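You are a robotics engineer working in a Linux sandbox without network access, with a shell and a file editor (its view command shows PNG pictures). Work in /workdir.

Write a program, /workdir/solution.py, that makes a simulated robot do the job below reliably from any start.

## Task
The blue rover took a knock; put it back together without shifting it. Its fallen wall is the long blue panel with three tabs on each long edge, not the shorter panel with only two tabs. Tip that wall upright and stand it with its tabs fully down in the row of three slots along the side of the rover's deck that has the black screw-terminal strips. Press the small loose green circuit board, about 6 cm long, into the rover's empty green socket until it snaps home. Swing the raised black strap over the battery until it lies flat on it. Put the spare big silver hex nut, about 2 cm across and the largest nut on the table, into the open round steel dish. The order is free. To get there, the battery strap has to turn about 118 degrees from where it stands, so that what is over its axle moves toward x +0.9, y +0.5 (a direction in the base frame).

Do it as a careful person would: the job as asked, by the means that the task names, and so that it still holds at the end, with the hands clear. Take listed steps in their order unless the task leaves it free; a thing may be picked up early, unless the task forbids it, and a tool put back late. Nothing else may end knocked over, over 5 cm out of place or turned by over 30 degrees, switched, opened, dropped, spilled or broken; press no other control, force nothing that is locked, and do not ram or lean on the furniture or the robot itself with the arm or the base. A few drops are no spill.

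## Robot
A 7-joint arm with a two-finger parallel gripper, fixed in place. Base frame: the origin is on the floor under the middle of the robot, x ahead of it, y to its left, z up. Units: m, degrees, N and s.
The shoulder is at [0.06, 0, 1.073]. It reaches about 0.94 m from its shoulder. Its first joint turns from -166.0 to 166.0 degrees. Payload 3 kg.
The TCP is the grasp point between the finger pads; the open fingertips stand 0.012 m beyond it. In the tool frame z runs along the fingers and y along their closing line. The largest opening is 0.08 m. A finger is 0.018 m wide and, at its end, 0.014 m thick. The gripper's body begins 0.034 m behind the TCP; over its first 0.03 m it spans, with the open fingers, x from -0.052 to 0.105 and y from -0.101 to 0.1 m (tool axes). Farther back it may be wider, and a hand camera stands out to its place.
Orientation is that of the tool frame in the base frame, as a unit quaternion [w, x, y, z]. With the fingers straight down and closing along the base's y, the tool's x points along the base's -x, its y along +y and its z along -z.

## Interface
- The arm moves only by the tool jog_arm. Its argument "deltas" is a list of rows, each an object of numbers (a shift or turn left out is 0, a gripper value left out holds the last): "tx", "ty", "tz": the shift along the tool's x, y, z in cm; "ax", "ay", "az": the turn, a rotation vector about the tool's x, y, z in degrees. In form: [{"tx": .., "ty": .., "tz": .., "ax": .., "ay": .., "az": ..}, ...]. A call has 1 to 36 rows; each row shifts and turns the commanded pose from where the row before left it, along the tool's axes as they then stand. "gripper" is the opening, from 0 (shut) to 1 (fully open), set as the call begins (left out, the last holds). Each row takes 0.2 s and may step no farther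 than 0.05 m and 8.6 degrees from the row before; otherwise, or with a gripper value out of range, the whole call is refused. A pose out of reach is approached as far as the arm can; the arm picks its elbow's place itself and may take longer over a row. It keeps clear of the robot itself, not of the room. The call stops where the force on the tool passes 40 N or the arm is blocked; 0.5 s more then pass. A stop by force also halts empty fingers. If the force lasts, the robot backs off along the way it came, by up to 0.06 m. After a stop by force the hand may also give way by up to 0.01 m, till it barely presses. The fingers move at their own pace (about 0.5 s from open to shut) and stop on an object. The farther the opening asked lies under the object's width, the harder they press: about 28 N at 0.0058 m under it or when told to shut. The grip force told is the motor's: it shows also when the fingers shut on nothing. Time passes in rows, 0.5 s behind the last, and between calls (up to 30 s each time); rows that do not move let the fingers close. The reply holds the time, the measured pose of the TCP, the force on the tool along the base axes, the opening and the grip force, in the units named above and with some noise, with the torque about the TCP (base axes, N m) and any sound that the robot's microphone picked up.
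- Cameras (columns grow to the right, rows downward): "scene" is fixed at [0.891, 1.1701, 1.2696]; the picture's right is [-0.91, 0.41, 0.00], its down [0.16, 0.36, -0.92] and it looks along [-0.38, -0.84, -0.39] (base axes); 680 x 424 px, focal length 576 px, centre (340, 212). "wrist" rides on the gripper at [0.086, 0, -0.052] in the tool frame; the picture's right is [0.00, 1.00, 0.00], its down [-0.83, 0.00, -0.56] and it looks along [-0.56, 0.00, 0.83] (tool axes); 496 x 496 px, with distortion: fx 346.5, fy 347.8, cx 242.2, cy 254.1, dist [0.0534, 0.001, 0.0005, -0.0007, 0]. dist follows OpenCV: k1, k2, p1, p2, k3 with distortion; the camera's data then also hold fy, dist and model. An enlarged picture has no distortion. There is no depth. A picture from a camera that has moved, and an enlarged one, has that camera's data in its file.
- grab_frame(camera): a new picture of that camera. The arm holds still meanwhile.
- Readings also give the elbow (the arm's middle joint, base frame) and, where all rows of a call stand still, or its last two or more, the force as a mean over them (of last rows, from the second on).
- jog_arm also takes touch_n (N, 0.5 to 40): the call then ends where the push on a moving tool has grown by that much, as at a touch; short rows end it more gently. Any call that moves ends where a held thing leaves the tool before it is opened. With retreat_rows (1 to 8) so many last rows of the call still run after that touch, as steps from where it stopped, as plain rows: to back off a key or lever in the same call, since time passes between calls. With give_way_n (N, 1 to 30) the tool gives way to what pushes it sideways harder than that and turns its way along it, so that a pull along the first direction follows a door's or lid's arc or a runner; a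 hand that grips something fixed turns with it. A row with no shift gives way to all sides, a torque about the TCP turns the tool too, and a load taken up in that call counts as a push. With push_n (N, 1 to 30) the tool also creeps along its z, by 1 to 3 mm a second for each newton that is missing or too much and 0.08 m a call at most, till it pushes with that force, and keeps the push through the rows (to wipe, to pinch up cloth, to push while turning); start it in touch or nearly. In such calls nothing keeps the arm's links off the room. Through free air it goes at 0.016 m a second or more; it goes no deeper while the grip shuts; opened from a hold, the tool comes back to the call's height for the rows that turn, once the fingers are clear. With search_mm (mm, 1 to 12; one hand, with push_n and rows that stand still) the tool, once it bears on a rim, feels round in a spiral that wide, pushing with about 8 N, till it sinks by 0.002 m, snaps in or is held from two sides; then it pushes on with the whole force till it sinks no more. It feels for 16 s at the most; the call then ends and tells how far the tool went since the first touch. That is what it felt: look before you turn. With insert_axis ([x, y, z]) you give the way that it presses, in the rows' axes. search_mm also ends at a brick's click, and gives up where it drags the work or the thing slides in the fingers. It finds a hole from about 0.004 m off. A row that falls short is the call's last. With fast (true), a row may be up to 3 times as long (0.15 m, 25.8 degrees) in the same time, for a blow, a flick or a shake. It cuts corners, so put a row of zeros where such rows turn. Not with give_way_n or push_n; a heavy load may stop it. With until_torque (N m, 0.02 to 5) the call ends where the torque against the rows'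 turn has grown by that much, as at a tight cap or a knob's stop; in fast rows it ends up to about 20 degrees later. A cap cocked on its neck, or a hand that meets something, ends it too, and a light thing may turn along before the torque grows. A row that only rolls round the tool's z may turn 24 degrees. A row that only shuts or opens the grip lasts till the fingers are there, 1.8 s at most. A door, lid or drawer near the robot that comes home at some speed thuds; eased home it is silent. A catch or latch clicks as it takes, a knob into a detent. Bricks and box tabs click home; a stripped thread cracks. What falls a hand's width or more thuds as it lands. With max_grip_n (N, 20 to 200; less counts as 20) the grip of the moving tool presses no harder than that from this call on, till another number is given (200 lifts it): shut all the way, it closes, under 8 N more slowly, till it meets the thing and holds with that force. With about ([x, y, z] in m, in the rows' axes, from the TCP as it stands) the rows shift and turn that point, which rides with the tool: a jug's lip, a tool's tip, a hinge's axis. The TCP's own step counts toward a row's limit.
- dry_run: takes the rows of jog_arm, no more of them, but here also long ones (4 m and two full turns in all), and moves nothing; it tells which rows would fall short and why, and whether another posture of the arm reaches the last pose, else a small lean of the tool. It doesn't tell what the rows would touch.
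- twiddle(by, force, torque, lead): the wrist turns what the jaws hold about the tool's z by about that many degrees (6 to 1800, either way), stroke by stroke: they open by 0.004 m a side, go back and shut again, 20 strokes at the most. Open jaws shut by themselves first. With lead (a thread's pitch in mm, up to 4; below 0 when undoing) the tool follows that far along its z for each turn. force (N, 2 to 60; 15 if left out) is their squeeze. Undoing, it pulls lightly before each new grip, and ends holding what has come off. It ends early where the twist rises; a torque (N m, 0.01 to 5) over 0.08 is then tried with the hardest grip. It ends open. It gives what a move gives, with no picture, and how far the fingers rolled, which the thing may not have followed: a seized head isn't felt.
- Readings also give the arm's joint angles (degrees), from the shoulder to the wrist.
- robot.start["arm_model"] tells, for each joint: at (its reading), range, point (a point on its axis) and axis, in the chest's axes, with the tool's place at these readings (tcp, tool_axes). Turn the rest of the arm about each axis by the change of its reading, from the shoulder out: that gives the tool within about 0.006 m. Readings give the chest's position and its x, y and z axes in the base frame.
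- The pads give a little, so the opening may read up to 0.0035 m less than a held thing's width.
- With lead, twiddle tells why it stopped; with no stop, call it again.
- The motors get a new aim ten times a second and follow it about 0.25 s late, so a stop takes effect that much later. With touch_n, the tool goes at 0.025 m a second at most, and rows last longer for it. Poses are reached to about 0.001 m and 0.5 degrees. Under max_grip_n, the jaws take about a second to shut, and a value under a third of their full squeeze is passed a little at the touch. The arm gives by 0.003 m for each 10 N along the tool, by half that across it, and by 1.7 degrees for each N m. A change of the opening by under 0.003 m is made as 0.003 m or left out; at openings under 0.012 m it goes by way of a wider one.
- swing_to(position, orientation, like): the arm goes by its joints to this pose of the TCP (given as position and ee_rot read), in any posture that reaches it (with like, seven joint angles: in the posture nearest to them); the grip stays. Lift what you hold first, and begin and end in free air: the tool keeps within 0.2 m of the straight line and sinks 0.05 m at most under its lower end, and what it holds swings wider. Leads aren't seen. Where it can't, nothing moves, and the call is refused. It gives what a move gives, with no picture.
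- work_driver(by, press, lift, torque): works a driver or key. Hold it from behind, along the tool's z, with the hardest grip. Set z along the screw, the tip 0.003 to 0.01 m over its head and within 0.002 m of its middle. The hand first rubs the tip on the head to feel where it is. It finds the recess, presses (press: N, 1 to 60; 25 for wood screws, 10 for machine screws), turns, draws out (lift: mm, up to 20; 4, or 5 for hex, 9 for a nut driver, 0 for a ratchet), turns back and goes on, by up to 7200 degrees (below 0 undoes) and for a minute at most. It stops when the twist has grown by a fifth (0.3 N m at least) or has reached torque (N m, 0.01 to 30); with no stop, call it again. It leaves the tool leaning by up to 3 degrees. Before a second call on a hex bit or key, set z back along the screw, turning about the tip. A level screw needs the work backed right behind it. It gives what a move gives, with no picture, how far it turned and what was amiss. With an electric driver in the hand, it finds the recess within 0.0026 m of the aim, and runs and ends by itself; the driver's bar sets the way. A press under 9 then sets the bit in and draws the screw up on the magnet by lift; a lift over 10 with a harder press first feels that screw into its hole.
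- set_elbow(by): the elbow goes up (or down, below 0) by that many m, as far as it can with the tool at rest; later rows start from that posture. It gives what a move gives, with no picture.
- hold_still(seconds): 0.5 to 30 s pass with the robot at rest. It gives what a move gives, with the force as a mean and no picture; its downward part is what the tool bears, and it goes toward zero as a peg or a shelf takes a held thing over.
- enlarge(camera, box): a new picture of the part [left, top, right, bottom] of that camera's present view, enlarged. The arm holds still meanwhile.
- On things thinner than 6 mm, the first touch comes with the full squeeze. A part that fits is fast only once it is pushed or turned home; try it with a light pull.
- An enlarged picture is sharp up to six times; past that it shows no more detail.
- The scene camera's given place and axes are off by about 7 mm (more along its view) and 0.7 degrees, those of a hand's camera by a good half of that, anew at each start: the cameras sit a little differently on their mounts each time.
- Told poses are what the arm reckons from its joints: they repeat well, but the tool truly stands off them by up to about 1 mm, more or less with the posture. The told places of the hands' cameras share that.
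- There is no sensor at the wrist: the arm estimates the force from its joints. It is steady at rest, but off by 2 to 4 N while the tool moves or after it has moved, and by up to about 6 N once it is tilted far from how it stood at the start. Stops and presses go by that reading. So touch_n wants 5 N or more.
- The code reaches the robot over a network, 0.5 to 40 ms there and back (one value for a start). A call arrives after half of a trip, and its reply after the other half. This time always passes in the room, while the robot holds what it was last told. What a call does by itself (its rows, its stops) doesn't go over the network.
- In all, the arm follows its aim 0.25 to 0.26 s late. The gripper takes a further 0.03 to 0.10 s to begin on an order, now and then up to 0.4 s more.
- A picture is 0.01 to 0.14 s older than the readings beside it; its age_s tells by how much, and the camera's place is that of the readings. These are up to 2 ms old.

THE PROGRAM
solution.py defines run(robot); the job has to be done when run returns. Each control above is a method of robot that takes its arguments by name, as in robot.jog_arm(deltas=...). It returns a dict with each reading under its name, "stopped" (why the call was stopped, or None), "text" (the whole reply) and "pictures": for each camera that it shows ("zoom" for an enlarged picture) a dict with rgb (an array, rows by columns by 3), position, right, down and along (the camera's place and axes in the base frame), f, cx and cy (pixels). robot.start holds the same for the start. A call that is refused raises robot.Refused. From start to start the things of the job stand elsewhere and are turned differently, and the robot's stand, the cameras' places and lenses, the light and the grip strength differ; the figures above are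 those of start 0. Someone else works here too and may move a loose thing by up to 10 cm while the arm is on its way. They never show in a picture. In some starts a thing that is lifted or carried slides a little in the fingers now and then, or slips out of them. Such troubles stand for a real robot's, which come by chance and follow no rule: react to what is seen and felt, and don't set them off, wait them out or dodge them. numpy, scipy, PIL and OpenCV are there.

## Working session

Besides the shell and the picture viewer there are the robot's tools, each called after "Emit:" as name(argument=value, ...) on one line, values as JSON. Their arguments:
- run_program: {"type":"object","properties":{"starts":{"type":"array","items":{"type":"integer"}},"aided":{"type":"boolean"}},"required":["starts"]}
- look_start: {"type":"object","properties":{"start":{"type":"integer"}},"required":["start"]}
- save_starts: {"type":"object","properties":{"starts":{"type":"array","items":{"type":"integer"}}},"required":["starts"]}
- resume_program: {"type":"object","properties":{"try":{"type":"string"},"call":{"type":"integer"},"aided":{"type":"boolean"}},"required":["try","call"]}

Start 0 reads:
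clock: 0.0
position: [0.0779, 0.4304, 1.0769]
ee_rot: [0.0, 0.0, 1.0, 0.0]
ft_force: [0.0, 0.0, 0.0]
ft_torque: [0.0, 0.0, 0.0]
width: 0.0799
grasp_force: 0.1
joint angles: [67.1, -21.7, 19.2, 139.3, 7.9, 61.5, 81.2]
elbow: [0.018, -0.0299, 1.3952]
chest position: [-0.0, 0.0001, 1.0729]
chest axes: [[1.0, 0.0, 0.0], [0.0, 1.0, 0.0], [0.0, 0.0, 1.0]]
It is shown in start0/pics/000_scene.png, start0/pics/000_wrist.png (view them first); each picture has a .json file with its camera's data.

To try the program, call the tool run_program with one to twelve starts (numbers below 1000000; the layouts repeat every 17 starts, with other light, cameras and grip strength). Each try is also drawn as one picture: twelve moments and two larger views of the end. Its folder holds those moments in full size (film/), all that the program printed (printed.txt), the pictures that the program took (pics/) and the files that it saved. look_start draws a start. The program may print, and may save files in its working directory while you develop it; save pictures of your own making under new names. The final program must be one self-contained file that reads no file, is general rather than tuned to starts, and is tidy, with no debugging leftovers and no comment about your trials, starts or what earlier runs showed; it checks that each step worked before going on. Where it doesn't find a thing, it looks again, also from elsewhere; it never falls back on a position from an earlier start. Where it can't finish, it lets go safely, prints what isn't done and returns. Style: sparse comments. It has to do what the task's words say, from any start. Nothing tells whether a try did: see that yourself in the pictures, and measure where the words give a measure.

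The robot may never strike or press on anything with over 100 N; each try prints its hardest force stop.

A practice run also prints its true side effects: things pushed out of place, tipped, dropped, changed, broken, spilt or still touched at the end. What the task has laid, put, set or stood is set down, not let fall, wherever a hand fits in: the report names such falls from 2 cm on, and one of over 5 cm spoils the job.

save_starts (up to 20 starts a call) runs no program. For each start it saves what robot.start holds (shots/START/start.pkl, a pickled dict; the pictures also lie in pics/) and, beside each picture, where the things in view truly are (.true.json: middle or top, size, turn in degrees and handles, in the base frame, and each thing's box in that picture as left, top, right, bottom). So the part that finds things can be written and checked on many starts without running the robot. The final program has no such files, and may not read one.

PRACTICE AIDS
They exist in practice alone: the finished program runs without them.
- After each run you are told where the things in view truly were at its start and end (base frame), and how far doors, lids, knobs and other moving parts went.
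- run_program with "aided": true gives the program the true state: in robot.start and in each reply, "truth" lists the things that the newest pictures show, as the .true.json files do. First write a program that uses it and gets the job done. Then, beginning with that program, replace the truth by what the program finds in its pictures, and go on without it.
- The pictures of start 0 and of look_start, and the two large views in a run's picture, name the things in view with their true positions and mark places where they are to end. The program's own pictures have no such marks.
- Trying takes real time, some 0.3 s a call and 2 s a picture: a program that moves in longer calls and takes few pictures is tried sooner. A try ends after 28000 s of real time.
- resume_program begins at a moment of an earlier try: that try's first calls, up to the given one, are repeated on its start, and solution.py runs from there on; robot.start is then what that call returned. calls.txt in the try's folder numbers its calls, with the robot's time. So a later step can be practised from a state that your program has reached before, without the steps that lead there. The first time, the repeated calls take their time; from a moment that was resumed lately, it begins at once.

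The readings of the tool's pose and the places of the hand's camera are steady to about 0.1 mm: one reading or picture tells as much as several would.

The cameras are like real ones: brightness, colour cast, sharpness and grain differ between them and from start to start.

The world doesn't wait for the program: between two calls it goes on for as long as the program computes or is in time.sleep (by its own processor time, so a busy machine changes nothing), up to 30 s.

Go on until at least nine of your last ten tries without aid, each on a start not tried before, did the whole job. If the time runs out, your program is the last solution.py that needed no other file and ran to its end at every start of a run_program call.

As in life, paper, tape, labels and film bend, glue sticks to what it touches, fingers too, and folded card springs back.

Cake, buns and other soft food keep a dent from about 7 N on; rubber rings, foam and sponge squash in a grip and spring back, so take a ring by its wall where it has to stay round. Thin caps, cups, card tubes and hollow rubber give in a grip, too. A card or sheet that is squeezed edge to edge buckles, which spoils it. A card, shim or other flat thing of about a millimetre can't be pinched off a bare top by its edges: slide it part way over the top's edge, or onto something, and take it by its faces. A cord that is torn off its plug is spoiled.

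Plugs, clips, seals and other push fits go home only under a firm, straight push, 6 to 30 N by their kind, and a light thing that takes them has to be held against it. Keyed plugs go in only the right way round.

```bash
cd /workdir; ls -laR . | head -50; cat start0/pics/*.json; nproc; free -g; python3 -c "import cv2, scipy, numpy, sys; print(cv2.__version__, scipy.__version__, numpy.__version__, sys.version)"
```

```text
.:
total 16
drwxr-xr-x  4 agent agent 4096 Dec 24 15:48 .
drwxr-xr-x 22 root  root  4096 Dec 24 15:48 ..
drwxr-xr-x  2 agent agent 4096 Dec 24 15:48 pics
drwxr-xr-x  3 agent agent 4096 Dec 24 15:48 start0

./pics:
total 8
drwxr-xr-x 2 agent agent 4096 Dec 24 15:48 .
drwxr-xr-x 4 agent agent 4096 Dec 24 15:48 ..

./start0:
total 12
drwxr-xr-x 3 agent agent 4096 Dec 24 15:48 .
drwxr-xr-x 4 agent agent 4096 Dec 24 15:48 ..
drwxr-xr-x 2 agent agent 4096 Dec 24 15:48 pics

./start0/pics:
total 768
drwxr-xr-x 2 agent agent   4096 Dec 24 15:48 .
drwxr-xr-x 3 agent agent   4096 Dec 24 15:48 ..
-rw-r--r-- 1 agent agent    196 Jan  1  1970 000_scene.json
-rw-r--r-- 1 agent agent 425044 Jan  1  1970 000_scene.png
-rw-r--r-- 1 agent agent    273 Jan  1  1970 000_wrist.json
-rw-r--r-- 1 agent agent 343649 Jan  1  1970 000_wrist.png
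{"position": [0.891, 1.1701, 1.2696], "right": [-0.9112, 0.412, 0.0], "down": [0.1621, 0.3585, -0.9194], "along": [-0.3788, -0.8377, -0.3934], "f": 575.5, "cx": 340.0, "cy": 212.0, "age_s": 0.078}{"position": [-0.008, 0.4284, 1.1284], "right": [-0.0011, 1.0, -0.0005], "down": [0.8267, 0.0013, 0.5626], "along": [0.5626, 0.0002, -0.8267], "f": 346.5, "cx": 242.2, "cy": 254.1, "fy": 347.8, "dist": [0.0534, 0.001, 0.0005, -0.0007, 0], "model": "radial", "age_s": 0.035}2
               total        used        free      shared  buff/cache   available
Mem:               3           0           3           0           0           3
Swap:              0           0           0
4.12.0 1.16.1 2.3.5 3.13.15 (main, Aug  5 2026, 12:25:43) [GCC 15.3.0]
```

View /workdir/start0/pics/000_scene.png

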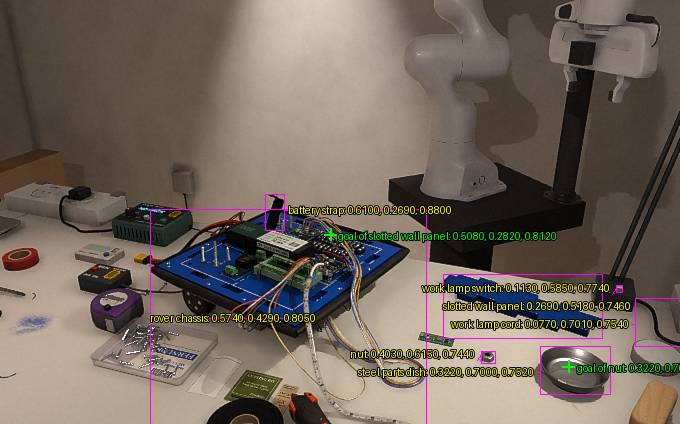

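View /workdir/start0/pics/000_wrist.png

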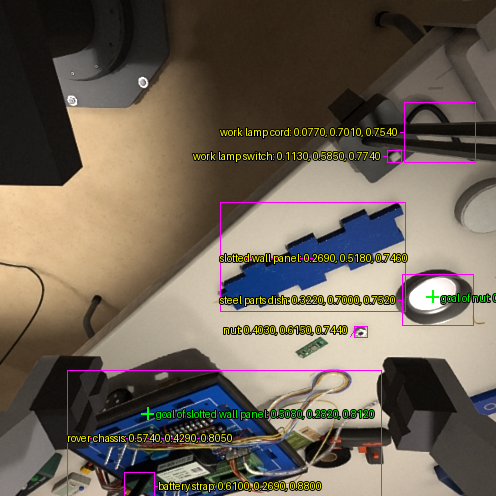

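Emit:
save_starts(starts=[0,1,2,3,4,5,6,7,8,9,10,11,12,13,14,15,16])

```text
shots/0: start.pkl, pics/000_scene.true.json, pics/000_wrist.true.json
shots/1: start.pkl, pics/000_scene.true.json, pics/000_wrist.true.json
shots/2: start.pkl, pics/000_scene.true.json, pics/000_wrist.true.json
shots/3: start.pkl, pics/000_scene.true.json, pics/000_wrist.true.json
shots/4: start.pkl, pics/000_scene.true.json, pics/000_wrist.true.json
shots/5: start.pkl, pics/000_scene.true.json, pics/000_wrist.true.json
shots/6: start.pkl, pics/000_scene.true.json, pics/000_wrist.true.json
shots/7: start.pkl, pics/000_scene.true.json, pics/000_wrist.true.json
shots/8: start.pkl, pics/000_scene.true.json, pics/000_wrist.true.json
shots/9: start.pkl, pics/000_scene.true.json, pics/000_wrist.true.json
shots/10: start.pkl, pics/000_scene.true.json, pics/000_wrist.true.json
shots/11: start.pkl, pics/000_scene.true.json, pics/000_wrist.true.json
shots/12: start.pkl, pics/000_scene.true.json, pics/000_wrist.true.json
shots/13: start.pkl, pics/000_scene.true.json, pics/000_wrist.true.json
shots/14: start.pkl, pics/000_scene.true.json, pics/000_wrist.true.json
shots/15: start.pkl, pics/000_scene.true.json, pics/000_wrist.true.json
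shots/16: start.pkl, pics/000_scene.true.json, pics/000_wrist.true.json
```

```bash
cd /workdir; ls -R shots/0; cat shots/0/pics/000_scene.true.json; echo; cat shots/0/pics/000_wrist.true.json; echo; python3 -c "
import pickle
d=pickle.load(open('shots/0/start.pkl','rb'))
for k,v in d.items():
    if k=='pictures':
        for c,p in v.items():
            print(c,{a:(b.shape if a=='rgb' else b) for a,b in p.items()})
    else: print(k,':',v)
"
```

```text
shots/0:
pics
start.pkl

shots/0/pics:
000_scene.json
000_scene.png
000_scene.true.json
000_wrist.json
000_wrist.png
000_wrist.true.json
{"time_s": 0.0, "things": [{"name": "slotted wall panel", "centre": [0.269, 0.518, 0.746], "size": [0.262, 0.013, 0.073], "yaw": -60.0, "tilt": 90, "foot_top_z": [0.74, 0.753], "box": [443, 274, 602, 338]}, {"name": "far deck slots", "top": [0.508, 0.282, 0.812], "size": [0.27, 0.014], "yaw": 120.0}, {"name": "rover chassis", "centre": [0.574, 0.429, 0.805], "size": [0.525, 0.344, 0.131], "yaw": 120.0, "tilt": 0, "foot_top_z": [0.739, 0.87], "box": [150, 209, 426, 424]}, {"name": "battery strap", "centre": [0.61, 0.269, 0.88], "handles": [[0.606, 0.267, 0.903]], "moves": "turns", "axis": [0.5, -0.86, 0.0], "pivot": [0.624, 0.277, 0.853], "now": 120.0, "shut_open": [-3.0, 170.0], "box": [265, 194, 284, 230]}, {"name": "nut", "centre": [0.403, 0.615, 0.744], "size": [0.019, 0.016, 0.008], "yaw": 135.0, "tilt": 0, "foot_top_z": [0.74, 0.748], "box": [481, 351, 495, 363]}, {"name": "steel parts dish", "centre": [0.322, 0.7, 0.752], "size": [0.09, 0.088, 0.023], "yaw": -138.0, "tilt": 0, "foot_top_z": [0.74, 0.763], "box": [540, 346, 610, 394]}, {"name": "work lamp switch", "centre": [0.113, 0.585, 0.774], "handles": [[0.113, 0.585, 0.775]], "moves": "slides", "axis": [-0.71, 0.71, 0.0],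 "now": 0.008, "shut_open": [0.0, 0.008], "box": [616, 285, 622, 292]}, {"name": "work lamp cord", "centre": [0.077, 0.701, 0.754], "corners": [[0.088, 0.598, 0.752], [0.125, 0.677, 0.744], [0.047, 0.758, 0.745], [0.019, 0.733, 0.793]], "top_z": 0.8, "box": [635, 298, 680, 346]}]}
{"time_s": 0.0, "things": [{"name": "slotted wall panel", "centre": [0.269, 0.518, 0.746], "size": [0.262, 0.013, 0.073], "yaw": -60.0, "tilt": 90, "foot_top_z": [0.74, 0.753], "box": [220, 202, 405, 311]}, {"name": "far deck slots", "top": [0.508, 0.282, 0.812], "size": [0.27, 0.014], "yaw": 120.0}, {"name": "rover chassis", "centre": [0.574, 0.429, 0.805], "size": [0.525, 0.344, 0.131], "yaw": 120.0, "tilt": 0, "foot_top_z": [0.739, 0.87], "box": [67, 370, 381, 512]}, {"name": "battery strap", "centre": [0.61, 0.269, 0.88], "handles": [[0.606, 0.267, 0.903]], "moves": "turns", "axis": [0.5, -0.86, 0.0], "pivot": [0.624, 0.277, 0.853], "now": 120.0, "shut_open": [-3.0, 170.0], "box": [124, 472, 154, 512]}, {"name": "nut", "centre": [0.403, 0.615, 0.744], "size": [0.019, 0.016, 0.008], "yaw": 135.0, "tilt": 0, "foot_top_z": [0.74, 0.748], "box": [354, 326, 367, 337]}, {"name": "steel parts dish", "centre": [0.322, 0.7, 0.752], "size": [0.09, 0.088, 0.023], "yaw": -138.0, "tilt": 0, "foot_top_z": [0.74, 0.763], "box": [402, 274, 473, 325]}, {"name": "work lamp switch", "centre": [0.113, 0.585, 0.774], "handles": [[0.113, 0.585, 0.775]], "moves": "slides", "axis": [-0.71, 0.71, 0.0], "now": 0.008, "shut_open": [0.0, 0.008], "box": [387, 150, 401, 162]}, {"name": "work lamp cord", "centre": [0.077, 0.701, 0.754], "corners": [[0.088, 0.598, 0.752], [0.125, 0.677, 0.744], [0.047, 0.758, 0.745], [0.019, 0.733, 0.793]], "top_z": 0.8, "box": [404, 102, 475, 162]}]}
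stopped : None
text : clock: 0.0
position: [0.0779, 0.4304, 1.0769]
ee_rot: [0.0, 0.0, 1.0, 0.0]
ft_force: [0.0, 0.0, 0.0]
ft_torque: [0.0, 0.0, 0.0]
width: 0.0799
grasp_force: 0.1
joint angles: [67.1, -21.7, 19.2, 139.3, 7.9, 61.5, 81.2]
elbow: [0.018, -0.0299, 1.3952]
chest position: [-0.0, 0.0001, 1.0729]
chest axes: [[1.0, 0.0, 0.0], [0.0, 1.0, 0.0], [0.0, 0.0, 1.0]]
clock : 0.0
position : [0.0779, 0.4304, 1.0769]
ee_rot : [0.0, 0.0, 1.0, 0.0]
ft_force : [0.0, 0.0, 0.0]
ft_torque : [0.0, 0.0, 0.0]
width : 0.0799
grasp_force : 0.1
joint angles : [67.1, -21.7, 19.2, 139.3, 7.9, 61.5, 81.2]
elbow : [0.018, -0.0299, 1.3952]
chest position : [-0.0, 0.0001, 1.0729]
chest axes : [[1.0, 0.0, 0.0], [0.0, 1.0, 0.0], [0.0, 0.0, 1.0]]
scene {'position': array([0.891 , 1.1701, 1.2696]), 'right': array([-0.9112,  0.412 ,  0.    ]), 'down': array([ 0.1621,  0.3585, -0.9194]), 'along': array([-0.3788, -0.8377, -0.3934]), 'f': 575.5, 'cx': 340.0, 'cy': 212.0, 'age_s': 0.078, 'rgb': (424, 680, 3)}
wrist {'position': array([-0.008 ,  0.4284,  1.1284]), 'right': array([-1.1e-03,  1.0e+00, -5.0e-04]), 'down': array([0.8267, 0.0013, 0.5626]), 'along': array([ 5.626e-01,  2.000e-04, -8.267e-01]), 'f': 346.5, 'cx': 242.2, 'cy': 254.1, 'fy': 347.8, 'dist': array([ 0.0534,  0.001 ,  0.0005, -0.0007,  0.    ]), 'model': 'radial', 'age_s': 0.035, 'rgb': (496, 496, 3)}
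arm_model : {'at': [67.08, -21.71, 19.17, 139.33, 7.94, 61.55, 81.18], 'range': [[-164.0, 164.0], [-99.0, 99.0], [-164.0, 164.0], [6.0, 174.0], [-164.0, 164.0], [-33.0, 179.0], [-209.0, 119.0]], 'point': [[0.06, 0.0, 0.0], [0.06, 0.0, 0.0], [0.0145, -0.1077, 0.2936], [0.0177, -0.0304, 0.3224], [0.0642, 0.3434, 0.2111], [0.0642, 0.3434, 0.2111], [0.0777, 0.4303, 0.104]], 'axis': [[0.0, 0.0, 1.0], [-0.9211, 0.3894, 0.0], [-0.144, -0.3407, 0.9291], [-0.9888, 0.0868, -0.1215], [0.1348, 0.8685, -0.4769], [-0.9882, 0.1534, 0.0], [0.0, -0.0005, -1.0]], 'slides': [False, False, False, False, False, False, False], 'tcp': [0.0777, 0.4302, 0.004], 'tool_axes': [[-1.0, 0.0001, 0.0], [0.0001, 1.0, -0.0005], [0.0, -0.0005, -1.0]]}
```

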